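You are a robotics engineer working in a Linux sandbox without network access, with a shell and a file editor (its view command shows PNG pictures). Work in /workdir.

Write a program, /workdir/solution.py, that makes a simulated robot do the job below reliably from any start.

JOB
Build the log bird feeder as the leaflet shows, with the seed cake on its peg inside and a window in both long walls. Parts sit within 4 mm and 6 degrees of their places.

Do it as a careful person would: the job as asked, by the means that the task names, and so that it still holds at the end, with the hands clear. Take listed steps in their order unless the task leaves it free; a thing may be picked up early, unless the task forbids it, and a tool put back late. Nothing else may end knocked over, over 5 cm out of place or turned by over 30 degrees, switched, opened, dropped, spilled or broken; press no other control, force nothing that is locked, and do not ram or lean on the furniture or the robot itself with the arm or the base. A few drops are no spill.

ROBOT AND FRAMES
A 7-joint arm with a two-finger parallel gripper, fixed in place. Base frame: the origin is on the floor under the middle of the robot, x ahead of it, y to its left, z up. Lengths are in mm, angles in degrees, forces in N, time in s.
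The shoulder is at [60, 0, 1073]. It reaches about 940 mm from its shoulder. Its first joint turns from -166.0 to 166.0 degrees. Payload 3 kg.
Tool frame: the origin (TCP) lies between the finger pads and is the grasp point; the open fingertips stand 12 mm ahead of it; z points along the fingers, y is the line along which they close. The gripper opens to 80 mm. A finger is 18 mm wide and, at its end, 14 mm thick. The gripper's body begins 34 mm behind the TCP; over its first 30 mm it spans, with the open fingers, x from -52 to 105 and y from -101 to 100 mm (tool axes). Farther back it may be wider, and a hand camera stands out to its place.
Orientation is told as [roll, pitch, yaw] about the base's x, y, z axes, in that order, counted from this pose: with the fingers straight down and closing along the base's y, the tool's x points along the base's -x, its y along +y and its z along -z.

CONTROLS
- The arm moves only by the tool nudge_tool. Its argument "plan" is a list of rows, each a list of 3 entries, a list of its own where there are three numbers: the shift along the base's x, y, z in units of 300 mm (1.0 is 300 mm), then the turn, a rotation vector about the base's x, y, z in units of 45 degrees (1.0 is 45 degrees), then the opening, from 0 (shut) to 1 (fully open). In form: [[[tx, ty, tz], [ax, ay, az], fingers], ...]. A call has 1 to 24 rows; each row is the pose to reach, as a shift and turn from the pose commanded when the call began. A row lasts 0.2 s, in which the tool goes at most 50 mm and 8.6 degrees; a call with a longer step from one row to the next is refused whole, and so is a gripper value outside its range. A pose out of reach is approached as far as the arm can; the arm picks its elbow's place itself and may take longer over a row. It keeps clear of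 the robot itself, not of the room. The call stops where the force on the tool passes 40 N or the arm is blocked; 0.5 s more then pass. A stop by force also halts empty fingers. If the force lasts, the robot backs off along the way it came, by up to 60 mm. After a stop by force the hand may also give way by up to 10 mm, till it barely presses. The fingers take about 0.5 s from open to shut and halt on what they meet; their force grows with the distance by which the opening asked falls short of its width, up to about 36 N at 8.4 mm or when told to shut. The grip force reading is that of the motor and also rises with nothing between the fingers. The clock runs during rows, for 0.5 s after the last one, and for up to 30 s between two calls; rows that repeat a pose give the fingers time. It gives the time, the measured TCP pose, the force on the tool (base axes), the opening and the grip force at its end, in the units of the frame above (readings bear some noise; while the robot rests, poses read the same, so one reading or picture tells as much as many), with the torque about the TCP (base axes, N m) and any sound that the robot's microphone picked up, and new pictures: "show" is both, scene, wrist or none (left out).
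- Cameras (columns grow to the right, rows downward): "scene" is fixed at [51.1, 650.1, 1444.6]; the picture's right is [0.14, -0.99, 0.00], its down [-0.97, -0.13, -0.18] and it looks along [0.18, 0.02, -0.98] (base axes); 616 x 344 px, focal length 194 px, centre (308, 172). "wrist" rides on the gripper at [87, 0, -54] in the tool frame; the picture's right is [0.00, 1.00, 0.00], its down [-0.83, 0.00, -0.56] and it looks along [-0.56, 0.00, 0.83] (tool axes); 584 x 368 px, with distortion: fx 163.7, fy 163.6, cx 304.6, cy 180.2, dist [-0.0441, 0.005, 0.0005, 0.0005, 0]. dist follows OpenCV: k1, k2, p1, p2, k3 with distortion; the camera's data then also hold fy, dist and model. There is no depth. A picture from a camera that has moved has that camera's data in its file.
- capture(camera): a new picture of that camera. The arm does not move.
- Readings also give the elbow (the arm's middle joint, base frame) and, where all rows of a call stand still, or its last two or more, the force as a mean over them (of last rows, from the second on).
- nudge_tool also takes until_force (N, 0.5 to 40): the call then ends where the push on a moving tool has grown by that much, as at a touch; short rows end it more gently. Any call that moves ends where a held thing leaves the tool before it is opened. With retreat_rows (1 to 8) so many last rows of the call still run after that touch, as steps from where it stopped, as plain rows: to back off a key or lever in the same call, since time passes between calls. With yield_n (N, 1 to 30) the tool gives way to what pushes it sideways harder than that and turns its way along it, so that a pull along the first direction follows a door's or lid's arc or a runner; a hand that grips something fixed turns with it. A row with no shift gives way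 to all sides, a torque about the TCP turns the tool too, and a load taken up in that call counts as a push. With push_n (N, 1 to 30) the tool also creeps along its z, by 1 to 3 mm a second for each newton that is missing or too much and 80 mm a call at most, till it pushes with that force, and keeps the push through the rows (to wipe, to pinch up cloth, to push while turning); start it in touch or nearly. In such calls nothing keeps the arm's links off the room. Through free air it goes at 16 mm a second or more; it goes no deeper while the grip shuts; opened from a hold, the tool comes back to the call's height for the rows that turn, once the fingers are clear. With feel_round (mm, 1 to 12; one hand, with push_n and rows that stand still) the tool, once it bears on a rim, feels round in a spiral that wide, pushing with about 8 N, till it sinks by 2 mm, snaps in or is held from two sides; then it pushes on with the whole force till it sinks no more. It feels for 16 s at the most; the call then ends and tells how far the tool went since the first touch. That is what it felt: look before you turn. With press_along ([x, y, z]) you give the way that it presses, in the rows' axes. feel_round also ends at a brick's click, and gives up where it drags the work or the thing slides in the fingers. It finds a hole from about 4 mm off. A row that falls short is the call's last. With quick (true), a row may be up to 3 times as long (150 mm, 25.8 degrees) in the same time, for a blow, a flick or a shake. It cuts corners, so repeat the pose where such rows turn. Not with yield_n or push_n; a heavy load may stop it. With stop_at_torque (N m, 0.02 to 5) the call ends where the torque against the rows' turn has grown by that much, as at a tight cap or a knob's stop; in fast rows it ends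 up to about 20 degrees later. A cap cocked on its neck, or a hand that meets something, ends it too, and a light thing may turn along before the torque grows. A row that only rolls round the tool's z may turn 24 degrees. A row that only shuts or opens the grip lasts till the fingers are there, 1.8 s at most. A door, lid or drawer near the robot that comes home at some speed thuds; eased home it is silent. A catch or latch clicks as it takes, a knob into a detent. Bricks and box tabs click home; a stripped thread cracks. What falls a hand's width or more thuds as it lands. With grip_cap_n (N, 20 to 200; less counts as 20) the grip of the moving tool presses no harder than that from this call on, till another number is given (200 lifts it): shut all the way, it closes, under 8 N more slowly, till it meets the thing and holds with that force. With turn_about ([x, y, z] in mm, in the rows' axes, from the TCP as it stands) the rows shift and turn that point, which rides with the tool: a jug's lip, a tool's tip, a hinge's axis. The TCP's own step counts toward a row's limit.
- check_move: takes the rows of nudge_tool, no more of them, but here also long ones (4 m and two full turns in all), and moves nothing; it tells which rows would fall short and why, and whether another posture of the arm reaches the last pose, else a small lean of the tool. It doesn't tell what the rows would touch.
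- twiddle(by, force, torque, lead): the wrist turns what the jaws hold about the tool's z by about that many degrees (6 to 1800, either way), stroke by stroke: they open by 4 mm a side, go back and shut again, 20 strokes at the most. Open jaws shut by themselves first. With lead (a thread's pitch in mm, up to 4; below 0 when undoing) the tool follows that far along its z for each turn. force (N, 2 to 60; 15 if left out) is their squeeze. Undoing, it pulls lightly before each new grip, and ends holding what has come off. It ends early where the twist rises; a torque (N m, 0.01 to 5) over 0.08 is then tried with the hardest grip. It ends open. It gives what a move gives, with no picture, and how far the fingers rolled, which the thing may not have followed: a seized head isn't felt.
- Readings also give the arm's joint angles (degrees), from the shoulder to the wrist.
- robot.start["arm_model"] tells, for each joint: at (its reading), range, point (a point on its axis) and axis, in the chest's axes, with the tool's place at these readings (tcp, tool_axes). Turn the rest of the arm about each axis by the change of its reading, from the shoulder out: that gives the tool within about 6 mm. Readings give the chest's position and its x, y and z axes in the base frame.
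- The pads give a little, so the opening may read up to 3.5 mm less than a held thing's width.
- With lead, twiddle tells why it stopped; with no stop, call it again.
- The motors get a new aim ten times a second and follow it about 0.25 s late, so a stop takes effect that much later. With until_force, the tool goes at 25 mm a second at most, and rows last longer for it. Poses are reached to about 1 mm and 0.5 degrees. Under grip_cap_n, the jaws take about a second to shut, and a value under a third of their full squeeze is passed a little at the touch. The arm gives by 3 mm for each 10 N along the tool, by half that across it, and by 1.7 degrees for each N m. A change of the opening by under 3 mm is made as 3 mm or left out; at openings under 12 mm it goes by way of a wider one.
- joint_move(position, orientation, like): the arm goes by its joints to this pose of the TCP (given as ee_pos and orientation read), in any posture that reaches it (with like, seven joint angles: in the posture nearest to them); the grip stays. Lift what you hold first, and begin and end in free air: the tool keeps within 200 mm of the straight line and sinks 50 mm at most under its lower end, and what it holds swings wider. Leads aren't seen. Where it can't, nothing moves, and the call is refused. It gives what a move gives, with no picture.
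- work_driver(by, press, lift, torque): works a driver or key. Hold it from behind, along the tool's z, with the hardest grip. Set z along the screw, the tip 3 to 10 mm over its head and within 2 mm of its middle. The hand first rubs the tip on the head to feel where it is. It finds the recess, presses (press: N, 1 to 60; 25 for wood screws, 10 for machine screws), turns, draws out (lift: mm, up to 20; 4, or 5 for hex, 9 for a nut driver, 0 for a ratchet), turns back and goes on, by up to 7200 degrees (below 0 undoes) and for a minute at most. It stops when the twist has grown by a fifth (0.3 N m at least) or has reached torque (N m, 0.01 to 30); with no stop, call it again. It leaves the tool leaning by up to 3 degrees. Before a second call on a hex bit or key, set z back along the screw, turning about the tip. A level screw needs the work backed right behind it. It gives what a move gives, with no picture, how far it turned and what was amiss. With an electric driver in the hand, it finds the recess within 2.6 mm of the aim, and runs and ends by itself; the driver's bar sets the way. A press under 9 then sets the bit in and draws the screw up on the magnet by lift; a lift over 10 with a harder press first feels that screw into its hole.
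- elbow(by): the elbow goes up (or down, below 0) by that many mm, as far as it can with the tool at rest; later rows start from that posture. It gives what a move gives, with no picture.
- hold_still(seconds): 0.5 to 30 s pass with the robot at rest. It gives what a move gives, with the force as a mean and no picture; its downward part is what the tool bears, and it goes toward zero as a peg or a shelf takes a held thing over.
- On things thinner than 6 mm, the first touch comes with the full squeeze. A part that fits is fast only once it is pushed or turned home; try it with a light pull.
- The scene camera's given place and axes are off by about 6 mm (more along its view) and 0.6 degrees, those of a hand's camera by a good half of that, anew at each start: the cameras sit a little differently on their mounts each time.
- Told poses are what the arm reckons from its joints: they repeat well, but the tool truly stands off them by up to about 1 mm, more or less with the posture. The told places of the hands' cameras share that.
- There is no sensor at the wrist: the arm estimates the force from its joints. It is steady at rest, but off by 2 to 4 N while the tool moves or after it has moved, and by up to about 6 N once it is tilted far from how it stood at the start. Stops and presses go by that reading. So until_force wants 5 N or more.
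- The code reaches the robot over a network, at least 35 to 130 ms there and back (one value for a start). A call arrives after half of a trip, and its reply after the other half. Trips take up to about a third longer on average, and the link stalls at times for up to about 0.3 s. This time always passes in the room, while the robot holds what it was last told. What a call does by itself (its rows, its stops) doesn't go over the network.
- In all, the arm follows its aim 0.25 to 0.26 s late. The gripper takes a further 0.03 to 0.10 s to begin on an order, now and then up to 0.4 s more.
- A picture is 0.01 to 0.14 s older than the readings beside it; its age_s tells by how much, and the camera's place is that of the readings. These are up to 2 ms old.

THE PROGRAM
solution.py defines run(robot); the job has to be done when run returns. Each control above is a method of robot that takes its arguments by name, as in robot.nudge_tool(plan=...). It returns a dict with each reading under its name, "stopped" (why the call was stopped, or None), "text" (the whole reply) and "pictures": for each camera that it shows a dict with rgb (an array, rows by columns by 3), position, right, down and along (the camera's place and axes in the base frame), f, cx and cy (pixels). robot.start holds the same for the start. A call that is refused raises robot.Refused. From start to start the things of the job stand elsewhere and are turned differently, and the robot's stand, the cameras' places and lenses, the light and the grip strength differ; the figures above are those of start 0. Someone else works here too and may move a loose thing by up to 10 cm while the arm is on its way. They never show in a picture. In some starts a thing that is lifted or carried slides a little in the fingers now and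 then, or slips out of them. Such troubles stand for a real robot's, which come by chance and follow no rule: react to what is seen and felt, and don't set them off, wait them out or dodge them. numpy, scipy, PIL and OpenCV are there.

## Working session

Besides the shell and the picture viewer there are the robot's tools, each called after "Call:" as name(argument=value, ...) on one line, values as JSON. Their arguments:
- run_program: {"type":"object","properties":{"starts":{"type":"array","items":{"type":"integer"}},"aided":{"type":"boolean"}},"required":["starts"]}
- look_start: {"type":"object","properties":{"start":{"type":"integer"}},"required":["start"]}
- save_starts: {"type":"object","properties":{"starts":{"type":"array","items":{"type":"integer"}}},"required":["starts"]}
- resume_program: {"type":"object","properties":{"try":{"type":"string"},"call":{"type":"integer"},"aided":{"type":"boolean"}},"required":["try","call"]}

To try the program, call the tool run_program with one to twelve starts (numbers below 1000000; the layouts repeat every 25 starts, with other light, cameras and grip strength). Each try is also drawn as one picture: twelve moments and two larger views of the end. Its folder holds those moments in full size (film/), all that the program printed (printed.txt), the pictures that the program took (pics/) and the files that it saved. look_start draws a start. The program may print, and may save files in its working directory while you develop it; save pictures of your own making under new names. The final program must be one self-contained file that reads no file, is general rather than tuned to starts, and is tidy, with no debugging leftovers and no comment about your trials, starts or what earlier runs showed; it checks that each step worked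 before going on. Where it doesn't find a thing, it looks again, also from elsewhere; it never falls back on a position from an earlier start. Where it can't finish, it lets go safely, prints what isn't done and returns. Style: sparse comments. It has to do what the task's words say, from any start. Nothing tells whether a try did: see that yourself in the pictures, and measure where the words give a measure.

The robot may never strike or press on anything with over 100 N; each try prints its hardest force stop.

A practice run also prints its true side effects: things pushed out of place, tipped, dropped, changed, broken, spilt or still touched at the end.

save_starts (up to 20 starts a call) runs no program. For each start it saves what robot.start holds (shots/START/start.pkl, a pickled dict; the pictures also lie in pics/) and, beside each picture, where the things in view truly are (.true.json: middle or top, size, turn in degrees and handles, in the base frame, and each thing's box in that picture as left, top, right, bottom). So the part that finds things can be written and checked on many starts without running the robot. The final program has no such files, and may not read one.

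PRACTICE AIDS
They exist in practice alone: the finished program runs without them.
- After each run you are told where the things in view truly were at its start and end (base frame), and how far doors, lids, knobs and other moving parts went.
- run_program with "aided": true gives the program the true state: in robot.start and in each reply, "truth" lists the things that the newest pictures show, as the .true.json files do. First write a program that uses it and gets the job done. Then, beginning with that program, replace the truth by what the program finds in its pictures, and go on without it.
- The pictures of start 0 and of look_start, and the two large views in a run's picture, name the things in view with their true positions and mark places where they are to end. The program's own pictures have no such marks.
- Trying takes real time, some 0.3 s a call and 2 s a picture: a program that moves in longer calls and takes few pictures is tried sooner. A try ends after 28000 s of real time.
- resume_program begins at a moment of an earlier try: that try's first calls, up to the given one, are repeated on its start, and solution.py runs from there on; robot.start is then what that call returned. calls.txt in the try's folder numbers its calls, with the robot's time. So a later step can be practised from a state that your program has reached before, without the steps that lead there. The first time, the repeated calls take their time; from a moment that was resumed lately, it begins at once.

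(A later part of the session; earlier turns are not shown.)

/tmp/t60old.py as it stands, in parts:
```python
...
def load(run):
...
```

Call:
run_program(starts=[575,576,577,578,579,580,581,582,583,584,585,586])

```text
start 575: the program ran to its end; ended at 499 s after 312 calls; force stops 0; side effects: none; picture: runs/068_start575/film.png
truly, at the start (base frame, mm): feeder floor middle [406.0, 503.0, 758.0], turned -131.0 degrees; seed cake middle [406.0, 289.0, 752.0], turned -23.0 degrees; short log middle [-73.0, 679.0, 752.0], turned -158.0 degrees; short log middle [3.0, 605.0, 752.0], turned -137.0 degrees; window log middle [73.0, 826.0, 752.0], turned 77.0 degrees; window log middle [143.0, 739.0, 752.0], turned 43.0 degrees; short log middle [58.0, 553.0, 752.0], turned 76.0 degrees; short log middle [217.0, 349.0, 752.0], turned -69.0 degrees; window log middle [175.0, 691.0, 752.0], turned 50.0 degrees; window log middle [222.0, 680.0, 752.0], turned 45.0 degrees; short log middle [126.0, 504.0, 752.0], turned 52.0 degrees; short log middle [146.0, 456.0, 752.0], turned 47.0 degrees; gable middle [253.0, 642.0, 764.0], turned -135.0 degrees; roof half middle [552.0, 381.0, 750.0], turned -38.0 degrees; gable middle [297.0, 624.0, 764.0], turned 46.0 degrees; roof half middle [725.0, 306.0, 750.0], turned -110.0 degrees
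truly, at the end (base frame, mm): feeder floor middle [406.0, 503.0, 758.0], turned -131.0 degrees; seed cake middle [417.0, 493.0, 768.0], turned 119.0 degrees; short log middle [456.0, 536.0, 817.0], turned 139.0 degrees; short log middle [380.0, 449.0, 817.0], turned -41.0 degrees; window log middle [384.0, 522.0, 780.0], turned 49.0 degrees; window log middle [451.0, 464.0, 780.0], turned -131.0 degrees; short log middle [456.0, 537.0, 793.0], turned 139.0 degrees; short log middle [456.0, 537.0, 768.0], turned -41.0 degrees; window log middle [451.0, 464.0, 805.0], turned 49.0 degrees; window log middle [385.0, 522.0, 805.0], turned 49.0 degrees; short log middle [380.0, 449.0, 793.0], turned 139.0 degrees; short log middle [380.0, 450.0, 768.0], turned 139.0 degrees; gable middle [451.0, 464.0, 842.0], turned -131.0 degrees; roof half middle [552.0, 381.0, 750.0], turned -38.0 degrees; gable middle [385.0, 522.0, 842.0], turned 49.0 degrees; roof half middle [725.0, 306.0, 750.0], turned -110.0 degrees
Stopped: the hand can't get at a ridge. Not built in: 1 x ridge, 2 x roof half.
real 866 s, 68 pictures

start 576: the program ran to its end; ended at 1702 s after 974 calls; force stops 0; side effects: none; picture: runs/068_start576/film.png
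truly, at the start (base frame, mm): 
truly, at the end (base frame, mm): feeder floor middle [616.0, -91.0, 758.0], turned 10.0 degrees; short log middle [556.0, -86.0, 768.0], turned 101.0 degrees; window log middle [622.0, -119.0, 780.0], turned 11.0 degrees; short log middle [670.0, -65.0, 817.0], turned -79.0 degrees; short log middle [670.0, -64.0, 793.0], turned 102.0 degrees; gable middle [605.0, -33.0, 842.0], turned 11.0 degrees; roof half middle [674.0, -65.0, 854.0], turned 11.0 degrees; gable middle [621.0, -119.0, 842.0], turned 11.0 degrees; roof half middle [552.0, -88.0, 854.0], turned -169.0 degrees; ridge beam middle [613.0, -76.0, 866.0], turned 101.0 degrees; perch middle [629.0, -162.0, 773.0], turned 10.0 degrees; leaflet middle [906.0, -39.0, 873.0], turned -92.0 degrees
The bird feeder is built.
real 3357 s, 212 pictures

start 577: the program ran to its end; ended at 1252 s after 854 calls; force stops 0; side effects: none; picture: runs/068_start577/film.png
truly, at the start (base frame, mm): 
truly, at the end (base frame, mm): feeder floor middle [377.0, 400.0, 758.0], turned -91.0 degrees; seed cake middle [392.0, 401.0, 768.0], turned 150.0 degrees; short log middle [392.0, 458.0, 817.0], turned 0.0 degrees; short log middle [392.0, 342.0, 817.0], turned 180.0 degrees; window log middle [348.0, 401.0, 780.0], turned -90.0 degrees; window log middle [436.0, 400.0, 780.0], turned -90.0 degrees; short log middle [392.0, 459.0, 793.0], turned 0.0 degrees; short log middle [392.0, 343.0, 793.0], turned 0.0 degrees; window log middle [436.0, 400.0, 805.0], turned 90.0 degrees; window log middle [348.0, 400.0, 805.0], turned 90.0 degrees; short log middle [393.0, 459.0, 768.0], turned 179.0 degrees; short log middle [392.0, 343.0, 768.0], turned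 179.0 degrees; gable middle [300.0, 604.0, 764.0], turned 44.0 degrees; roof half middle [586.0, 319.0, 750.0], turned -42.0 degrees; gable middle [355.0, 609.0, 764.0], turned 45.0 degrees; roof half middle [683.0, 180.0, 750.0], turned -143.0 degrees
Stopped: a part would not go in. Not built in: 1 x perch, 2 x gable, 1 x ridge, 2 x roof half.
real 1740 s, 213 pictures

start 578: the program ran to its end; ended at 586 s after 388 calls; force stops 0; side effects: none; picture: runs/068_start578/film.png
truly, at the start (base frame, mm): feeder floor middle [530.0, 122.0, 758.0], turned 90.0 degrees; seed cake middle [664.0, -88.0, 752.0], turned -11.0 degrees; short log middle [215.0, 404.0, 752.0], turned 51.0 degrees; short log middle [215.0, 333.0, 752.0], turned 48.0 degrees; window log middle [381.0, 658.0, 752.0], turned 68.0 degrees; window log middle [413.0, 543.0, 752.0], turned 62.0 degrees; short log middle [129.0, 424.0, 752.0], turned 30.0 degrees; short log middle [282.0, 268.0, 752.0], turned 18.0 degrees; window log middle [404.0, 429.0, 752.0], turned 51.0 degrees; window log middle [434.0, 397.0, 752.0], turned 45.0 degrees; short log middle [345.0, 215.0, 752.0], turned 48.0 degrees; short log middle [378.0, 195.0, 752.0], turned 45.0 degrees; gable middle [471.0, 384.0, 764.0], turned 43.0 degrees; roof half middle [748.0, 32.0, 750.0], turned -34.0 degrees; gable middle [671.0, 277.0, 764.0], turned -42.0 degrees; roof half middle [945.0, -9.0, 750.0], turned -50.0 degrees
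truly, at the end (base frame, mm): feeder floor middle [531.0, 123.0, 758.0], turned 90.0 degrees; gable middle [561.0, 122.0, 842.0], turned 90.0 degrees; roof half middle [516.0, 60.0, 854.0], turned -90.0 degrees; gable middle [472.0, 122.0, 842.0], turned -90.0 degrees; roof half middle [516.0, 184.0, 854.0], turned 90.0 degrees; ridge beam middle [517.0, 122.0, 866.0], turned 0.0 degrees; leaflet middle [737.0, 472.0, 873.0], turned -38.0 degrees
The bird feeder is built.
real 1022 s, 89 pictures

start 579: the program ran to its end; ended at 679 s after 424 calls; force stops 0; side effects: none; picture: runs/068_start579/film.png
truly, at the start (base frame, mm): feeder floor middle [359.0, 496.0, 758.0], turned 100.0 degrees; seed cake middle [436.0, 322.0, 752.0], turned 129.0 degrees; short log middle [-99.0, 311.0, 752.0], turned -34.0 degrees; short log middle [-145.0, 571.0, 752.0], turned 47.0 degrees; window log middle [-2.0, 735.0, 752.0], turned -82.0 degrees; window log middle [-23.0, 501.0, 752.0], turned 97.0 degrees; short log middle [52.0, 351.0, 752.0], turned 83.0 degrees; short log middle [197.0, 337.0, 752.0], turned 104.0 degrees; window log middle [24.0, 543.0, 752.0], turned 90.0 degrees; window log middle [70.0, 549.0, 752.0], turned 96.0 degrees; short log middle [118.0, 339.0, 752.0], turned 101.0 degrees; short log middle [301.0, 297.0, 752.0], turned 139.0 degrees; gable middle [120.0, 526.0, 764.0], turned -85.0 degrees; roof half middle [545.0, 508.0, 750.0], turned 0.0 degrees; gable middle [202.0, 584.0, 764.0], turned 76.0 degrees; roof half middle [675.0, 584.0, 750.0], turned 176.0 degrees
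truly, at the end (base frame, mm): feeder floor middle [359.0, 496.0, 758.0], turned 100.0 degrees; gable middle [298.0, 484.0, 842.0], turned -79.0 degrees; roof half middle [331.0, 553.0, 854.0], turned 101.0 degrees; gable middle [385.0, 501.0, 842.0], turned 100.0 degrees; roof half middle [353.0, 432.0, 854.0], turned -80.0 degrees; ridge beam middle [341.0, 492.0, 866.0], turned -169.0 degrees; perch middle [431.0, 509.0, 773.0], turned 100.0 degrees
The bird feeder is built.
real 1224 s, 95 pictures

start 580: the program ran to its end; ended at 958 s after 594 calls; force stops 0; side effects: none; picture: runs/068_start580/film.png
truly, at the start (base frame, mm): 
truly, at the end (base frame, mm): feeder floor middle [374.0, 475.0, 758.0], turned 63.0 degrees; short log middle [336.0, 431.0, 793.0], turned 153.0 degrees; window log middle [322.0, 502.0, 780.0], turned 63.0 degrees; short log middle [388.0, 534.0, 793.0], turned 153.0 degrees; short log middle [334.0, 430.0, 768.0], turned -27.0 degrees; window log middle [323.0, 502.0, 805.0], turned 63.0 degrees; short log middle [387.0, 534.0, 768.0], turned -27.0 degrees; gable middle [400.0, 462.0, 842.0], turned 63.0 degrees; roof half middle [389.0, 537.0, 854.0], turned 63.0 degrees; gable middle [322.0, 502.0, 842.0], turned 63.0 degrees; roof half middle [333.0, 427.0, 854.0], turned -117.0 degrees; ridge beam middle [361.0, 482.0, 866.0], turned -27.0 degrees; leaflet middle [543.0, 717.0, 873.0], turned -45.0 degrees
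The bird feeder is built.
real 1510 s, 157 pictures

start 581: the program ran to its end; ended at 825 s after 497 calls; force stops 0; side effects: none; picture: runs/068_start581/film.png
truly, at the start (base frame, mm): 
truly, at the end (base frame, mm): feeder floor middle [315.0, 325.0, 758.0], turned -132.0 degrees; short log middle [288.0, 272.0, 768.0], turned 138.0 degrees; gable middle [359.0, 286.0, 842.0], turned 48.0 degrees; roof half middle [367.0, 362.0, 854.0], turned 48.0 degrees; gable middle [294.0, 344.0, 842.0], turned 48.0 degrees; roof half middle [286.0, 269.0, 854.0], turned -131.0 degrees; ridge beam middle [326.0, 315.0, 866.0], turned -42.0 degrees; perch middle [261.0, 374.0, 773.0], turned 48.0 degrees
The bird feeder is built.
real 1331 s, 119 pictures

start 582: the program ran to its end; ended at 616 s after 407 calls; force stops 0; side effects: none; picture: runs/068_start582/film.png
truly, at the start (base frame, mm): 
truly, at the end (base frame, mm): feeder floor middle [384.0, 468.0, 758.0], turned -37.0 degrees; short log middle [347.0, 515.0, 817.0], turned -127.0 degrees; window log middle [367.0, 445.0, 780.0], turned 143.0 degrees; window log middle [368.0, 445.0, 805.0], turned 143.0 degrees; short log middle [440.0, 446.0, 768.0], turned 53.0 degrees; gable middle [420.0, 515.0, 842.0], turned 143.0 degrees; roof half middle [343.0, 517.0, 854.0], turned 143.0 degrees; gable middle [367.0, 445.0, 842.0], turned 143.0 degrees; roof half middle [443.0, 443.0, 854.0], turned -37.0 degrees; ridge beam middle [394.0, 480.0, 866.0], turned -127.0 degrees; perch middle [341.0, 410.0, 773.0], turned 143.0 degrees; leaflet middle [604.0, 664.0, 873.0], turned -47.0 degrees
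The bird feeder is built.
real 1034 s, 100 pictures

start 583: the program ran to its end; ended at 634 s after 394 calls; force stops 0; side effects: none; picture: runs/068_start583/film.png
truly, at the start (base frame, mm): feeder floor middle [429.0, 286.0, 758.0], turned -43.0 degrees; seed cake middle [577.0, 243.0, 752.0], turned -45.0 degrees; short log middle [134.0, 589.0, 752.0], turned 46.0 degrees; short log middle [165.0, 548.0, 752.0], turned 40.0 degrees; window log middle [302.0, 738.0, 752.0], turned 73.0 degrees; window log middle [204.0, 813.0, 752.0], turned 56.0 degrees; short log middle [203.0, 522.0, 752.0], turned 45.0 degrees; short log middle [225.0, 482.0, 752.0], turned 41.0 degrees; window log middle [332.0, 635.0, 752.0], turned 45.0 degrees; window log middle [368.0, 603.0, 752.0], turned 45.0 degrees; short log middle [94.0, 660.0, 752.0], turned 69.0 degrees; short log middle [305.0, 432.0, 752.0], turned -85.0 degrees; gable middle [387.0, 570.0, 764.0], turned 45.0 degrees; roof half middle [710.0, 303.0, 750.0], turned -49.0 degrees; gable middle [529.0, 539.0, 764.0], turned 95.0 degrees; roof half middle [767.0, 115.0, 750.0], turned -5.0 degrees
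truly, at the end (base frame, mm): feeder floor middle [428.0, 287.0, 758.0], turned -44.0 degrees; gable middle [409.0, 266.0, 842.0], turned 137.0 degrees; roof half middle [484.0, 255.0, 854.0], turned -43.0 degrees; gable middle [470.0, 330.0, 842.0], turned 137.0 degrees; roof half middle [394.0, 340.0, 854.0], turned 137.0 degrees; ridge beam middle [440.0, 297.0, 866.0], turned -133.0 degrees
The bird feeder is built.
real 1091 s, 91 pictures

start 584: the program ran to its end; ended at 672 s after 425 calls; force stops 0; side effects: none; picture: runs/068_start584/film.png
truly, at the start (base frame, mm): 
truly, at the end (base frame, mm): feeder floor middle [495.0, 475.0, 758.0], turned -137.0 degrees; short log middle [548.0, 504.0, 793.0], turned 134.0 degrees; window log middle [476.0, 496.0, 780.0], turned 44.0 degrees; short log middle [464.0, 425.0, 768.0], turned 134.0 degrees; gable middle [536.0, 433.0, 842.0], turned 44.0 degrees; roof half middle [461.0, 421.0, 854.0], turned -136.0 degrees; gable middle [475.0, 496.0, 842.0], turned 44.0 degrees; roof half middle [550.0, 507.0, 854.0], turned 43.0 degrees; ridge beam middle [505.0, 464.0, 866.0], turned -46.0 degrees; perch middle [445.0, 528.0, 773.0], turned -137.0 degrees; leaflet middle [712.0, 632.0, 873.0], turned -41.0 degrees
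The bird feeder is built.
real 1152 s, 102 pictures

start 585: the program ran to its end; ended at 602 s after 394 calls; force stops 0; side effects: none; picture: runs/068_start585/film.png
truly, at the start (base frame, mm): 
truly, at the end (base frame, mm): feeder floor middle [471.0, 357.0, 758.0], turned -19.0 degrees; short log middle [422.0, 391.0, 768.0], turned -109.0 degrees; gable middle [461.0, 330.0, 842.0], turned 161.0 degrees; roof half middle [417.0, 392.0, 854.0], turned 161.0 degrees; gable middle [490.0, 413.0, 842.0], turned 161.0 degrees; roof half middle [534.0, 352.0, 854.0], turned -19.0 degrees; ridge beam middle [476.0, 372.0, 866.0], turned -109.0 degrees; leaflet middle [675.0, 515.0, 873.0], turned -46.0 degrees
The bird feeder is built.
real 1028 s, 90 pictures

start 586: the program ran to its end; ended at 528 s after 325 calls; force stops 0; side effects: none; picture: runs/068_start586/film.png
truly, at the start (base frame, mm): 
truly, at the end (base frame, mm): feeder floor middle [475.0, 390.0, 758.0], turned -145.0 degrees; seed cake middle [484.0, 378.0, 768.0], turned -175.0 degrees; short log middle [532.0, 411.0, 768.0], turned -56.0 degrees; window log middle [510.0, 341.0, 780.0], turned 35.0 degrees; window log middle [459.0, 413.0, 780.0], turned -145.0 degrees; window log middle [459.0, 414.0, 805.0], turned 35.0 degrees; window log middle [509.0, 342.0, 805.0], turned 35.0 degrees; short log middle [531.0, 411.0, 817.0], turned -56.0 degrees; short log middle [436.0, 345.0, 817.0], turned 124.0 degrees; gable middle [509.0, 341.0, 842.0], turned 35.0 degrees; roof half middle [642.0, 281.0, 750.0], turned -56.0 degrees; gable middle [472.0, 410.0, 826.0], turned 61.0 degrees; roof half middle [810.0, 182.0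, 750.0], turned -157.0 degrees; ridge beam middle [544.0, 44.0, 760.0], turned -43.0 degrees; perch middle [434.0, 450.0, 773.0], turned -145.0 degrees; fan vane middle [-25.0, 668.0, 766.0], turned 45.0 degrees
Stopped: no gable was found. Not built in: 1 x gable, 1 x ridge, 2 x roof half.
real 915 s, 83 pictures
```

```bash
cd /workdir; for s in 575 577 576; do echo "== $s"; grep -n "DROP\|LANDED\|SEARCHED\|RUMM\|SET ASIDE\|pick \|STEP\|NOT \|DRAG\|STOP\|BACK OFF\|FAILED" runs/068_start$s/log.txt | awk -v s=$s '{print}' | cut -c1-200 > /tmp/l$s.txt; wc -l /tmp/l$s.txt; done; tail -14 /tmp/l575.txt; echo; grep -n -A28 "DROP perch" /tmp/l577.txt | cut -c1-190
```

```text
== 575
35 /tmp/l575.txt
== 577
241 /tmp/l577.txt
== 576
117 /tmp/l576.txt
149: 184  286  468 pick notch-down log [222. 679. 752.] c4.0 at [27.  0. 21.] dir [-0.17  0.   -0.98] close [0. 1. 0.] open 24
163: 201  308  508 === STEP 5 short log
164: 201  308  508 pick short log [  3. 603. 752.] c1.3 at [ 0.  0. 20.] dir [ 0.  0. -1.] close [0. 1. 0.] open 40
178: 219  334  547 pick short log [-73. 677. 752.] c3.7 at [ 9.  0. 24.] dir [-0.17 -0.   -0.98] close [ 0. -1. -0.] open 40
192: 237  362  592 === STEP 6 perch
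193: 237  362  594 pick perch [564. 122. 757.] c6.0 at [ 0.  0. 32.] dir [ 0.  0. -1.] close [ 0. -1.  0.] open 32
207: 256  393  644 === STEP 7 gable
208: 256  393  644 pick gable [252. 641. 764.] c0.4 at [-18.   0.  38.] dir [ 0.  0. -1.] close [0. 1. 0.] open 32
227: 277  429  746 pick gable [297. 623. 764.] c0.0 at [ 0.  0. 26.] dir [ 0.  0. -1.] close [0. 1. 0.] open 40
243: 296  456  798 === STEP 8 ridge
244: 296  456  804 pick ridge [391. 187. 759.] c0.0 at [ 0.  0. 20.] dir [ 0.  0. -1.] close [0. 1. 0.] open 36
248: 306  478  834 #### DROP ridge 8 [-36.  37.   0.] 59
253: 311  484  844   SEARCHED [('ridge', array([537., 562., 746.]), 0.62, array([-0.,  1., -0.]), False)] missing []
254: 311  484  844 #### LANDED [('ridge', array([-132.,   44.,    7.]), array([-0.,  1., -0.]), 0.62)]

29:193: 241  360  633 #### DROP perch 6 [17. 24. -0.] 94
30-200: 252  374  677    RUMMAGED [('perch', array([298., 498., 773.]), 0.4, array([-0.3 ,  0.01,  0.95]))] 14 s
31-201: 252  374  677   SEARCHED [('perch', array([298., 498., 773.]), 0.4, array([-0.3 ,  0.01,  0.95]), True)] missing []
32-202: 252  374  677 #### LANDED [('perch', array([-97., -95.,  32.]), array([-0.3 ,  0.01,  0.95]), 0.4)]
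33-203: 252  374  677 pick perch [298. 498. 773.] c6.0 at [ 0.  0. 32.] dir [ 0.  0. -1.] close [0. 1. 0.] open 32
34-206: 258  401  702   BACK OFF [ 0.13  0.89  0.99  0.94 -2.33  1.16] 32.0
35-209: 261  404  706   SEARCHED [] missing []
36-210: 261  404  706   PICK FAILED 80.0
37-211: 261  404  707 pick perch [297. 499. 772.] c8.1 at [-18.   0.  33.] dir [-0.17  0.   -0.98] close [0. 1. 0.] open 24
38-214: 267  413  717   BACK OFF [-1.03 -0.07  1.59  0.3  -1.79  0.07] 24.0
39-217: 270  416  722   SEARCHED [] missing []
40-218: 270  416  722   PICK FAILED 80.0
41-219: 270  416  723 pick perch [297. 499. 770.] c8.2 at [ 9.  0. 32.] dir [ 0.  0. -1.] close [ 0. -1.  0.] open 32
42-222: 277  431  741   BACK OFF [-0.72 -0.15  0.77 -0.05 -0.63  0.  ] 32.0
43-225: 281  439  752   SEARCHED [] missing []
44-226: 281  439  752   PICK FAILED 79.8
45-227: 281  439  752 pick perch [297. 498. 770.] c10.0 at [ 0.  0. 32.] dir [ 0.   -0.14 -0.99] close [ 0.    0.99 -0.14] open 36
46-230: 287  448  764   BACK OFF [-0.88 -0.13 -0.37  0.19 -0.77  0.05] 36.0
47-233: 290  450  769   SEARCHED [] missing []
48-234: 290  450  769   PICK FAILED 80.0
49-235: 290  450  770 pick perch [297. 499. 770.] c11.1 at [ 9.  0. 32.] dir [ 0.    0.14 -0.99] close [-0.    0.99  0.14] open 36
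50-238: 296  459  781   BACK OFF [ 0.27 -0.76 -1.57 -0.72  0.24 -0.13] 36.0
51-241: 299  462  786   SEARCHED [] missing []
52-242: 299  462  786   PICK FAILED 80.0
53-243: 299  462  787 pick perch [297. 499. 771.] c12.1 at [-18.   0.  33.] dir [-0.17 -0.14 -0.98] close [-0.02  0.99 -0.14] open 20
54-246: 305  471  800   BACK OFF [-1.18  0.58  0.64  0.99 -0.4   0.08] 20.0
55-249: 308  474  805   SEARCHED [] missing []
56-250: 308  474  805   PICK FAILED 80.0
57-251: 308  474  806 pick perch [297. 499. 770.] c12.1 at [ 9.  0. 32.] dir [ 0.  0. -1.] close [0. 1. 0.] open 32
```

```bash
cd /workdir; sed -n 1,90p /tmp/l576.txt | cut -c1-190
```

```text
2:   4    4    5 === STEP 0 cake
3:   4    4   24 pick cake [ 499. -322.  752.] c3.2 at [ 0.  0. 17.] dir [-0.04  0.17 -0.98] close [0.97 0.26 0.  ] open 64
16:  24   39   70 === STEP 1 short log
17:  24   39   71 pick short log [436. -77. 752.] c1.3 at [ 0.  0. 20.] dir [ 0.  0. -1.] close [0. 1. 0.] open 40
31:  42   63  105 pick short log [412.  69. 752.] c1.3 at [ 0.  0. 20.] dir [ 0.  0. -1.] close [ 0. -1.  0.] open 40
35:  52   81  131 #### DROP short log 1 [0. 0. 0.] 29
40:  57   88  140   SEARCHED [('short log', array([556., -85., 769.]), 0.71, array([ 0.  , -0.03,  1.  ]), True)] missing []
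41:  57   88  140 #### LANDED [('short log', array([-58.,   0.,  29.]), array([ 0.  , -0.03,  1.  ]), 0.71)]
42:  57   88  140 pick short log [556. -85. 769.] c1.6 at [-18.   0.  20.] dir [ 0.  0. -1.] close [0. 1. 0.] open 32
45:  64   99  152 STOP stopped in row 4: the held thing left the tool; the commanded pose is now the measured one [558.6, -103.0, 828.7] [0.5, 1.2, -0.5] 0.0
46:  64   99  152   TRAVEL FAILED [509.67 -11.62 819.75 111.5   -0.13  -0.23] [509.3  -11.6  828.73 111.2   -0.1   -0.3 ] [-31.7, 19.9, 18.4, 135.3, -13.6, 26.2, -101.7] []
52:  73  112  183   SEARCHED [('short log', array([456., 105., 780.]), 0.42, array([-0.  ,  0.71,  0.71]), True)] missing []
53:  73  112  185 pick short log [456. 105. 780.] c8.9 at [-9.  0. 26.] dir [ 0.   -0.14 -0.99] close [ 0.   -0.99  0.14] open 45
55:  76  132  202   BACK OFF [  0.13 -33.1  -43.52  -0.02   0.05   0.12] 45.1
61:  85  144  246    RUMMAGED [('short log', array([422., 115., 772.]), 0.25, array([ 0.03, -0.16,  0.99]))] 10 s
68: 105  200  326   SEARCHED [('short log', array([558., -90., 774.]), 0.75, array([ 0.  , -0.02,  1.  ]), True)] missing []
69: 105  200  326   PICK FAILED 80.0
70: 105  200  326 pick short log [558. -90. 774.] c1.3 at [ 0.  0. 20.] dir [ 0.  0. -1.] close [0. 1. 0.] open 24
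85: 124  233  374 === STEP 2 notch-up log
86: 124  233  379 pick notch-up log [684. 288. 752.] c3.6 at [-36.   0.  20.] dir [ 0.  0. -1.] close [ 0. -1.  0.] open 40
100: 141  260  426 pick notch-up log [702. 403. 752.] c4.3 at [36.  0. 23.] dir [ 0.  0. -1.] close [0. 1. 0.] open 40
114: 158  285  467 === STEP 3 short log
115: 158  285  467 pick short log [439. 118. 752.] c2.3 at [ 0.  0. 20.] dir [ 0.  0. -1.] close [0. 1. 0.] open 24
129: 176  309  511 pick short log [455. 159. 752.] c1.3 at [ 0.  0. 20.] dir [ 0.  0. -1.] close [0. 1. 0.] open 40
143: 194  334  557 === STEP 4 notch-down log
144: 194  334  558 pick notch-down log [651. 217. 752.] c2.7 at [27.  0. 20.] dir [ 0.  0. -1.] close [0. 1. 0.] open 40
158: 211  357  605 pick notch-down log [656. 163. 752.] c3.9 at [27.  0. 23.] dir [ 0.  0. -1.] close [0. 1. 0.] open 24
172: 228  378  645 === STEP 5 short log
173: 228  378  645 pick short log [484. 253. 752.] c1.3 at [ 0.  0. 20.] dir [ 0.  0. -1.] close [0. 1. 0.] open 40
187: 245  401  685 pick short log [544. 377. 752.] c1.3 at [ 0.  0. 20.] dir [ 0.  0. -1.] close [0. 1. 0.] open 40
201: 262  424  727 === STEP 6 perch
202: 262  424  728 pick perch [ 497. -419.  758.] c6.0 at [ 0.  0. 32.] dir [ 0.  0. -1.] close [ 0. -1.  0.] open 32
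216: 279  450  778 === STEP 7 gable
217: 279  450  780 pick gable [629.  49. 765.] c2.7 at [-18.   0.  50.] dir [ 0.  0. -1.] close [0. 1. 0.] open 40
220: 285  460  794 STOP stopped in row 3: the held thing left the tool; the commanded pose is now the measured one [611.1, 48.5, 819.6] [-0.7, 0.7, -1.8] 0.0
225: 288  463  800   SEARCHED [('gable', array([626.,  49., 765.]), 0.83, array([ 0., -0.,  1.]), False)] missing []
226: 288  463  800   PICK FAILED 80.0
227: 288  463  801 pick gable [626.  49. 765.] c2.7 at [-18.   0.  50.] dir [ 0.  0. -1.] close [0. 1. 0.] open 40
230: 294  472  815   SET ASIDE
234: 302  481  831 pick gable [635. 116. 765.] c0.0 at [ 0.  0. 26.] dir [ 0.  0. -1.] close [0. 1. 0.] open 40
248: 319  500  867 pick gable [629. 212. 765.] c0.0 at [ 0.  0. 26.] dir [ 0.  0. -1.] close [0. 1. 0.] open 40
262: 336  522  910 === STEP 8 ridge
263: 336  522  914 pick ridge [ 409. -279.  760.] c0.0 at [ 0.  0. 20.] dir [ 0.  0. -1.] close [0. 1. 0.] open 36
267: 346  543  941 #### DROP ridge 8 [-5. 34. -0.] 59
274: 357  559  984    RUMMAGED [('ridge', array([629., -37., 869.]), 0.55, array([-0.01,  0.9 ,  0.44]))] 10 s
275: 357  559  984   SEARCHED [('ridge', array([629., -37., 869.]), 0.55, array([-0.01,  0.9 ,  0.44]), True)] missing []
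276: 357  559  984 #### LANDED [('ridge', array([ 22.,  35., 129.]), array([-0.01,  0.9 ,  0.44]), 0.55)]
277: 357  559  984 pick ridge [629. -37. 869.] c17.8 at [27.  0. 45.] dir [-0.17 -0.26 -0.95] close [ 0.04 -0.97  0.25] open 45
292: 380  623 1092   INSERT FAILED 6.7
302: 390  642 1146   INSERT FAILED 6.6
312: 400  661 1202   INSERT FAILED 6.9
323: 413  687 1259   INSERT FAILED 7.6
333: 423  706 1309   INSERT FAILED 8.2
343: 433  725 1367   INSERT FAILED 8.3
354: 446  752 1436   INSERT FAILED 7.2
364: 456  770 1490   INSERT FAILED 7.3
374: 466  790 1537   INSERT FAILED 7.0
375: 467  791 1541   SET ASIDE
379: 475  801 1555 pick ridge [532. 200. 760.] c0.0 at [ 0.  0. 20.] dir [ 0.  0. -1.] close [0. 1. 0.] open 36
392: 493  834 1615   INSERT FAILED 7.2
402: 503  853 1660   INSERT FAILED 8.3
412: 513  872 1698   INSERT FAILED 8.2
423: 526  898 1748   INSERT FAILED 7.7
433: 536  917 1786   INSERT FAILED 7.3
443: 546  936 1828   INSERT FAILED 7.4
454: 559  964 1888   INSERT FAILED 8.0
464: 569  984 1937   INSERT FAILED 7.8
474: 579 1005 1988   INSERT FAILED 7.9
485: 592 1031 2054   INSERT FAILED 7.3
495: 602 1050 2117   INSERT FAILED 7.1
505: 612 1069 2167   INSERT FAILED 7.4
506: 613 1071 2171   SET ASIDE
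510: 621 1080 2187 pick ridge [545. 200. 760.] c0.3 at [-18.   0.  26.] dir [ 0.  0. -1.] close [0. 1. 0.] open 36
523: 638 1112 2262   INSERT FAILED 7.1
533: 648 1132 2310   INSERT FAILED 6.3
543: 658 1151 2365   INSERT FAILED 6.6
554: 671 1177 2426   INSERT FAILED 7.4
564: 681 1196 2472   INSERT FAILED 7.4
574: 691 1216 2523   INSERT FAILED 7.3
585: 704 1243 2582   INSERT FAILED 7.4
595: 714 1262 2627   INSERT FAILED 6.5
605: 724 1282 2670   INSERT FAILED 7.0
606: 725 1284 2674   SET ASIDE
610: 733 1294 2692 pick ridge [545. 200. 760.] c0.3 at [18.  0. 32.] dir [ 0.  0. -1.] close [0. 1. 0.] open 36
625: 752 1326 2760   INSERT FAILED 3.6
637: 767 1354 2828   INSERT FAILED 5.2
647: 777 1374 2886   INSERT FAILED 5.8
657: 787 1393 2938   INSERT FAILED 6.2
658: 788 1395 2941   SET ASIDE
662: 796 1404 2958 pick ridge [542. 202. 760.] c0.3 at [-18.   0.  32.] dir [ 0.  0. -1.] close [ 0. -1.  0.] open 36
```

```bash
cd /workdir; sed -n 193,232p runs/068_start577/log.txt | cut -c1-200; echo; sed -n 274,312p runs/068_start576/log.txt | cut -c1-200; sed -n '90,120p' /tmp/l576.txt | cut -c1-150; tail -60 runs/068_start576/log.txt | grep -v "down\|ring" | cut -c1-150
```

```text
 241  360  633 #### DROP perch 6 [17. 24. -0.] 94
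 243  362  640   grip 0.0 32.7
 244  363  640   SEARCH [('perch', 1)] [328.08 384.05 867.33]
 246  365  644     seat perch 0.00 [ 0.04  1.1  -0.9  -0.13 -0.82 -0.11] 2.1
 246  365  644    spotted 1 (260, 0.55) []
 252  374  657     CHECK again perch 0.00 [-0.2  -1.54 -0.36  0.22  0.06 -0.59] 2.2
 252  374  663    spotted 4 (260, 0.4, (0, 25, 60, 95)) []
 252  374  677    RUMMAGED [('perch', array([298., 498., 773.]), 0.4, array([-0.3 ,  0.01,  0.95]))] 14 s
 252  374  677   SEARCHED [('perch', array([298., 498., 773.]), 0.4, array([-0.3 ,  0.01,  0.95]), True)] missing []
 252  374  677 #### LANDED [('perch', array([-97., -95.,  32.]), array([-0.3 ,  0.01,  0.95]), 0.4)]
 252  374  677 pick perch [298. 498. 773.] c6.0 at [ 0.  0. 32.] dir [ 0.  0. -1.] close [0. 1. 0.] open 32
 254  395  696   there True perch 0.49 [ 1.46  0.61 -0.89 -0.91 -2.44 -1.34]
 257  400  701   grip 0.0 32.3
 258  401  702   BACK OFF [ 0.13  0.89  0.99  0.94 -2.33  1.16] 32.0
 259  402  703   SEARCH [] [296.9  498.96 771.78]
 261  404  706    spotted 1 (260, 0.55) []
 261  404  706   SEARCHED [] missing []
 261  404  706   PICK FAILED 80.0
 261  404  707 pick perch [297. 499. 772.] c8.1 at [-18.   0.  33.] dir [-0.17  0.   -0.98] close [0. 1. 0.] open 24
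 263  407  711   there True perch 0.65 [ 1.23 -0.35 -1.22 -0.42 -1.82 -0.03]
 266  412  716   grip 0.0 32.0
 267  413  717   BACK OFF [-1.03 -0.07  1.59  0.3  -1.79  0.07] 24.0
 268  414  718   SEARCH [] [297.18 499.27 770.42]
 270  416  722    spotted 1 (260, 0.55) []
 270  416  722   SEARCHED [] missing []
 270  416  722   PICK FAILED 80.0
 270  416  723 pick perch [297. 499. 770.] c8.2 at [ 9.  0. 32.] dir [ 0.  0. -1.] close [ 0. -1.  0.] open 32
 273  425  734   there True perch 0.59 [-1.45  0.48 -0.86  0.01  0.7   0.02]
 276  430  739   grip 0.0 32.6
 277  431  741   BACK OFF [-0.72 -0.15  0.77 -0.05 -0.63  0.  ] 32.0
 278  432  742   SEARCH [] [296.56 497.93 769.85]
 281  439  752    spotted 1 (260, 0.55) []
 281  439  752   SEARCHED [] missing []
 281  439  752   PICK FAILED 79.8
 281  439  752 pick perch [297. 498. 770.] c10.0 at [ 0.  0. 32.] dir [ 0.   -0.14 -0.99] close [ 0.    0.99 -0.14] open 36
 283  442  756   there True perch 0.61 [ 1.36 -0.11  0.48 -0.24 -0.69 -0.01]
 286  446  762   grip 0.0 32.3
 287  448  764   BACK OFF [-0.88 -0.13 -0.37  0.19 -0.77  0.05] 36.0
 288  448  765   SEARCH [] [296.74 499.15 770.04]
 290  450  769    spotted 1 (260, 0.55) []

 357  559  984    RUMMAGED [('ridge', array([629., -37., 869.]), 0.55, array([-0.01,  0.9 ,  0.44]))] 10 s
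 357  559  984   SEARCHED [('ridge', array([629., -37., 869.]), 0.55, array([-0.01,  0.9 ,  0.44]), True)] missing []
 357  559  984 #### LANDED [('ridge', array([ 22.,  35., 129.]), array([-0.01,  0.9 ,  0.44]), 0.55)]
 357  559  984 pick ridge [629. -37. 869.] c17.8 at [27.  0. 45.] dir [-0.17 -0.26 -0.95] close [ 0.04 -0.97  0.25] open 45
 360  587 1006   there True ridge 0.65 [ 0.01 -0.19 -0.26  2.06 -0.49  0.61]
 363  592 1011   grip 14.7 29.8
 366  596 1019   held 0.41 [ 1.    1.8  -3.14  2.2  -0.38 -1.07] w 13.1
 368  598 1024   held 0.53 [-3.64  0.57  3.69  0.78  4.04  0.12] w 13.1
 371  604 1037   held 0.69 [-0.36 -0.18 -0.76  0.42  0.23 -0.12] w 13.1
 373  606 1040   held 0.69 [-0.12 -0.04  0.24 -0.41  0.1   0.01] w 13.1
 373  606 1040   house True [0.51] [-1.18 -0.4   0.06 -0.   -0.    0.58]
 373  606 1040   slot [ 0.51 -0.53  0.04 -0.    0.    0.05]
 375  608 1044   insert from [-0.05 -0.35 24.36 -0.08 -0.11  0.06]
 376  611 1052      down [ 0.86 -0.95  6.81  0.02 -0.01  0.05] [-1.2, 0.4, 2.4]
 377  613 1058      ring [ 0.96 -0.69  6.71  0.02 -0.01  0.55] [-1.0, 0.6, 2.8]
 378  616 1064      ring [ 1.28 -0.94  6.76 -0.18  0.08  0.57] [-0.2, 0.6, 4.9]
 379  619 1077      ring [ 2.02 -0.6   6.86  0.02  0.09  0.55] [0.3, -1.4, 2.3]
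 380  623 1092      ring [ 2.57 -1.18  6.71 -0.28  0.18  0.38] [1.1, -1.7, 3.8]
 380  623 1092   INSERT FAILED 6.7
 383  625 1098   held 0.70 [-0.15  0.05  0.17 -0.09  0.31 -0.2 ] w 13.1
 383  625 1098   house True [0.47] [ 0.1   0.52 -0.18 -0.   -0.   -0.18]
 383  625 1098   slot [ 0.6  -0.5   0.04 -0.    0.    0.1 ]
 385  627 1101   insert from [ 0.09 -0.47 23.91 -0.07 -0.   -0.03]
 386  630 1107      down [-0.04 -0.77  7.06 -0.07  0.1  -0.03] [-1.5, -0.3, 1.7]
 387  632 1113      ring [ 0.72 -0.81  6.61  0.03  0.2   0.56] [-0.9, -0.5, 3.1]
 388  635 1122      ring [ 1.35 -0.64  6.91  0.13  0.2   0.55] [-0.1, 0.1, 2.2]
 389  638 1132      ring [ 2.16 -0.98  6.61 -0.27  0.19  0.49] [1.7, -1.9, 3.5]
 390  642 1146      ring [ 2.67 -0.76  6.56 -0.17  0.1   0.48] [0.0, -0.9, 2.9]
 390  642 1146   INSERT FAILED 6.6
 393  644 1153   held 0.70 [-0.05  0.12  0.37  0.22  0.26 -0.11] w 13.1
 393  644 1153   house True [0.46] [ 0.32  1.09  0.19 -0.   -0.   -0.03]
 393  644 1153   slot [ 0.58 -0.48  0.04 -0.    0.    0.17]
 395  646 1156   insert from [-0.01 -0.49 23.98  0.15  0.26 -0.08]
 396  649 1163      down [ 0.14 -0.82  6.98  0.15  0.26 -0.08] [-1.5, 1.5, 1.8]
 397  652 1171      ring [ 0.92 -0.65  6.83  0.06  0.15  0.43] [-0.3, 0.3, 3.1]
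 398  654 1180      ring [ 1.3  -0.91  6.83 -0.04  0.15  0.44] [0.3, 0.5, 3.2]
 399  657 1191      ring [ 2.05 -0.94  6.98 -0.14  0.25  0.45] [0.5, 0.1, 3.6]
 400  661 1202      ring [ 2.58 -0.98  6.89 -0.04  0.05  0.34] [2.1, -1.3, 1.3]
 400  661 1202   INSERT FAILED 6.9
662: 796 1404 2958 pick ridge [542. 202. 760.] c0.3 at [-18.   0.  32.] dir [ 0.  0. -1.] close [ 0. -1.  0.] open 36
668: 807 1422 2981   SET ASIDE
675: 817 1435 3003   SEARCHED [('ridge', array([582., 164., 760.]), 0.81, array([ 0., -0., -1.]), False)] missing []
676: 817 1435 3003 pick ridge [582. 164. 760.] c73.3 at [27.  0. -4.] dir [-0.71 -0.    0.71] close [-0. -1. -0.] open 36
679: 824 1448 3016   SET ASIDE
683: 832 1459 3035 pick ridge [580. 212. 827.] c28.6 at [54.  0. 34.] dir [-0.71  0.   -0.71] close [0. 1. 0.] open 36
685: 835 1471 3043   PICK FAILED 35.5
686: 835 1471 3043 pick ridge [580. 216. 826.] c28.2 at [54.  0. 34.] dir [-0.71  0.   -0.71] close [0. 1. 0.] open 36
688: 837 1473 3046   PICK FAILED 35.5
689: 837 1473 3046 pick ridge [575. 218. 828.] c28.3 at [54.  0. 34.] dir [-0.71  0.   -0.71] close [0. 1. 0.] open 36
692: 843 1480 3052   SET ASIDE
697: 846 1484 3059   NOT FIRM 0.88 [68.18 -0.48 53.05]
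698: 846 1484 3059   SET ASIDE
702: 854 1492 3070 pick ridge [581. 212. 760.] c0.3 at [-18.   0.  32.] dir [ 0.  0. -1.] close [ 0. -1.  0.] open 36
707: 863 1510 3089   SET ASIDE
714: 873 1523 3109   SEARCHED [('ridge', array([ 494., -329.,  760.]), 0.85, array([-0.,  0.,  1.]), False)] missing []
715: 873 1523 3109 pick ridge [ 494. -329.  760.] c0.3 at [18.  0. 32.] dir [ 0.  0. -1.] close [0. 1. 0.] open 36
720: 882 1540 3128   SET ASIDE
724: 885 1544 3135   SET ASIDE
729: 893 1551 3144 pick ridge [537. 197. 760.] c0.3 at [-18.   0.  32.] dir [ 0.  0. -1.] close [ 0. -1.  0.] open 36
731: 896 1558 3150   BACK OFF [  0.8    0.62 -54.28  -0.1   -0.2    0.03] 35.5
735: 899 1563 3155   SEARCHED [('ridge', array([601., 160., 760.]), 0.58, array([-0., -0.,  1.]), False)] missing []
736: 899 1563 3155   PICK FAILED 80.0
737: 899 1563 3155 pick ridge [601. 160. 760.] c0.3 at [-18.   0.  32.] dir [ 0.  0. -1.] close [ 0. -1.  0.] open 36
759: 927 1614 3239 === STEP 9 roof half
760: 927 1614 3240 pick roof half [ 634. -270.  750.] c2.0 at [ 0. 17. 21.] dir [ 0.  0. -1.] close [ 0. -1.  0.] open 33
774: 945 1648 3284 pick roof half [ 728. -442.  750.] c5.7 at [18. 17. 23.] dir [-0.17 -0.   -0.98] close [ 0. -1. -0.] open 33
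793: 967 1689 3343 === STEP 10 end
 921 1608 3229   inserted 1.1
 925 1612 3235   house True [0.36] [-0.69  0.65  0.12 -0.   -0.   -0.5 ]
 925 1612 3235   slot [-0.82  0.41  0.02  0.    0.    1.73]
 925 1612 3236     seat ridge 0.86 [ 0.18 -0.62  1.32  0.06 -0.69 -1.4 ] 3.6
 927 1614 3239   house True [0.51] [ 0.6   0.21 -0.33  0.    0.    0.03]
 927 1614 3239   slot [-0.81  0.36  0.02  0.    0.    1.69]
 927 1614 3239     CHECK again ridge 0.73 [ 0.34 -0.88 -0.44  0.2   0.25 -1.36] 3.2
 927 1614 3239   seated 0.73 [-0.45 -0.51  0.02  0.    0.    0.34]
 927 1614 3239 === STEP 9 roof half
 927 1614 3240 pick roof half [ 634. -270.  750.] c2.0 at [ 0. 17. 21.] dir [ 0.  0. -1.] close [ 0. -1.  0.] open 33
 930 1621 3246   there True roof half 0.78 [ 0.69 -0.11  0.   -0.   -0.   -0.06]
 933 1626 3250   grip 11.5 30.4
 936 1632 3260   held 0.58 [-0.24 -0.39  0.2   0.24  0.01  0.01] w 11.5
 938 1634 3263   held 0.58 [ 0.01 -0.04 -0.02 -0.09 -0.04  0.01] w 11.5
 938 1634 3264   house True [0.3, 0.3] [ 0.28 -0.1   0.77  0.   -0.    0.04]
 938 1634 3264   slot [-1.71  0.31  0.17  0.   -0.69  1.54]
 940 1639 3270   insert from [ 0.7  -9.94 22.46  0.15  0.11  0.17]
 941 1643 3276   inserted 0.3
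 945 1648 3284   house True [0.53] [-0.66  0.26 -0.73  0.    0.   -0.57]
 945 1648 3284   slot [-1.71  0.31  0.17  0.   -0.68  1.53]
 945 1648 3284     seat roof half 0.63 [ 1.7   0.25  0.6   0.16  0.32 -0.97] 3.3
 945 1648 3284   seated 0.63 [-0.02  0.79  0.38  0.   -0.27  0.61]
 945 1648 3284 pick roof half [ 728. -442.  750.] c5.7 at [18. 17. 23.] dir [-0.17 -0.   -0.98] close [ 0. -1. -0.] open 33
 947 1653 3289   there True roof half 0.79 [-0.3   0.1   0.    0.   -0.   -0.07]
 950 1658 3293   grip 11.5 30.0
 954 1665 3303   held 0.71 [ 0.16 -0.2   0.21  0.36 -0.02 -0.24] w 11.5
 956 1667 3306   held 0.74 [-0.03 -0.22  0.1  -0.12  0.03  0.06] w 11.5
 956 1667 3307   house True [0.31, 0.3] [ 0.48  0.37  0.64  0.   -0.    0.03]
 956 1667 3307   slot [-0.15 -0.25 -0.1  -0.   -0.69  1.55]
 958 1672 3314   insert from [ -0.5  -10.6   23.22  -0.01   0.18   0.22]
 961 1679 3328   inserted 0.2
 965 1684 3337   house True [0.58] [ 1.16 -0.34 -0.21 -0.   -0.    0.13]
 965 1684 3337   slot [-0.15 -0.23 -0.09 -0.   -0.7   1.57]
 965 1684 3337     seat roof half 0.70 [ 0.11  1.6   0.9   0.4   0.61 -1.66] 4.8
 967 1689 3342   house True [0.77] [-0.9  -0.54  0.02  0.   -0.   -0.24]
 967 1689 3342   slot [-0.14 -0.24 -0.09 -0.   -0.69  1.55]
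 967 1689 3343     CHECK again roof half 0.76 [ 0.24  0.94  0.53  0.09  0.51 -1.36] 3.5
 967 1689 3343   seated 0.76 [ 0.07  0.74  0.35 -0.   -0.1   0.23]
 967 1689 3343 === STEP 10 end
 969 1693 3348   house True [0.47] [ 0.11  0.   -0.09  0.    0.   -0.16]
 969 1693 3348   slot [ 0.  0.  0. -0.  0.  0.]
 969 1693 3348     seat perch 0.69 [-0.57 -0.79  0.53 -0.02  0.24 -0.02] 1.2
 969 1693 3348   seated 0.69 [-0.57 -0.79 -0.   -0.    0.   -0.02]
 971 1696 3352   house True [0.65] [ 0.01 -0.25 -0.17 -0.    0.   -0.17]
 971 1696 3352   slot [-1.65  0.22  0.13  0.   -0.67  1.51]
 971 1696 3352     seat roof half 0.75 [ 1.5   0.36  0.51  0.1   0.31 -0.94] 3.1
 971 1696 3352   seated 0.75 [-0.16  0.75  0.36  0.   -0.27  0.61]
 973 1701 3356   house True [0.78] [-0.36  0.48  0.24 -0.   -0.    0.32]
 973 1701 3356   slot [-0.16 -0.24 -0.09 -0.   -0.67  1.5 ]
 973 1701 3356     seat roof half 0.84 [ 0.1   1.07  0.56  0.14  0.52 -1.23] 3.4
 973 1701 3356   seated 0.84 [-0.09  0.86  0.4  -0.   -0.12  0.28]
 974 1702 3357 END pics 212
```

```bash
cd /workdir/w; python3 - <<'E'
import pickle
for s,tags in (('577',('gone','there')),('576',('slot',)),('575',('spot',))):
    r=pickle.load(open(f'/workdir/runs/068_start{s}/rec.pkl','rb'))
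    print(s,[(i,x['tag'],x['pic']) for i,x in enumerate(r) if x['tag'] in tags][-200:][:70])
E
```

```text
577 [(0, 'there', 2), (6, 'there', 7), (12, 'there', 11), (14, 'there', 13), (20, 'there', 17), (26, 'there', 21), (32, 'there', 25), (38, 'there', 29), (44, 'there', 33), (50, 'there', 37), (53, 'there', 40), (59, 'there', 44), (65, 'there', 48), (71, 'there', 52), (78, 'there', 58), (80, 'there', 60), (82, 'there', 62), (84, 'there', 64), (86, 'there', 66), (88, 'there', 68), (90, 'there', 70), (92, 'there', 72), (94, 'there', 74), (96, 'there', 76), (98, 'there', 78), (100, 'there', 80), (102, 'there', 82), (104, 'there', 84), (106, 'there', 86), (108, 'there', 88), (110, 'there', 90), (112, 'there', 92), (114, 'there', 94), (116, 'there', 96), (118, 'there', 98), (120, 'there', 100), (123, 'there', 103), (124, 'there', 104), (125, 'there', 105), (127, 'there', 106), (128, 'there', 106), (129, 'there', 107), (131, 'there', 108), (137, 'there', 113), (139, 'there', 115), (141, 'there', 117), (142, 'there', 118), (144, 'there', 119), (145, 'there', 120), (147, 'there', 121), (149, 'there', 123), (150, 'there', 123), (151, 'there', 124), (153, 'there', 125), (155, 'there', 127), (156, 'there', 128), (158, 'there', 129), (177, 'there', 148), (178, 'there', 149), (180, 'there', 150), (186, 'there', 155), (188, 'there', 157), (190, 'there', 159), (192, 'there', 161), (194, 'there', 163), (196, 'there', 165), (198, 'there', 167), (200, 'there', 169), (202, 'there', 171), (203, 'there', 171)]
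576 [(3, 'slot', 5), (4, 'slot', 6), (9, 'slot', 9), (10, 'slot', 10), (38, 'slot', 36), (39, 'slot', 37), (44, 'slot', 40), (45, 'slot', 41), (50, 'slot', 44), (51, 'slot', 45), (56, 'slot', 48), (57, 'slot', 49), (62, 'slot', 52), (63, 'slot', 53), (68, 'slot', 56), (69, 'slot', 57), (74, 'slot', 60), (75, 'slot', 61), (80, 'slot', 64), (81, 'slot', 65), (86, 'slot', 68), (87, 'slot', 69), (92, 'slot', 72), (93, 'slot', 73), (104, 'slot', 82), (105, 'slot', 83), (110, 'slot', 86), (111, 'slot', 87), (125, 'slot', 98), (127, 'slot', 99), (129, 'slot', 100), (132, 'slot', 102), (134, 'slot', 103), (136, 'slot', 104), (139, 'slot', 106), (141, 'slot', 107), (143, 'slot', 108), (150, 'slot', 114), (152, 'slot', 115), (154, 'slot', 116), (157, 'slot', 118), (159, 'slot', 119), (161, 'slot', 120), (164, 'slot', 122), (166, 'slot', 123), (168, 'slot', 124), (171, 'slot', 126), (173, 'slot', 127), (175, 'slot', 128), (182, 'slot', 134), (184, 'slot', 135), (186, 'slot', 136), (189, 'slot', 138), (191, 'slot', 139), (193, 'slot', 140), (196, 'slot', 142), (198, 'slot', 143), (200, 'slot', 144), (208, 'slot', 151), (212, 'slot', 154), (214, 'slot', 155), (216, 'slot', 156), (259, 'slot', 198), (260, 'slot', 199), (261, 'slot', 200), (266, 'slot', 203), (267, 'slot', 204), (272, 'slot', 207), (273, 'slot', 208), (274, 'slot', 209)]
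575 [(14, 'spot', 12), (16, 'spot', 14), (17, 'spot', 14), (18, 'spot', 15), (19, 'spot', 16), (20, 'spot', 17), (95, 'spot', 68)]
```

```bash
cd /workdir/w; K=1.7 N=3 python3 show.py 068_start577 75 77 78 80 82 84; cp a.png /tmp/p1.png; K=1.7 N=3 python3 show.py 068_start576 111 116 121 125 260 274; cp a.png /tmp/p2.png
```

```text
(no output)
```

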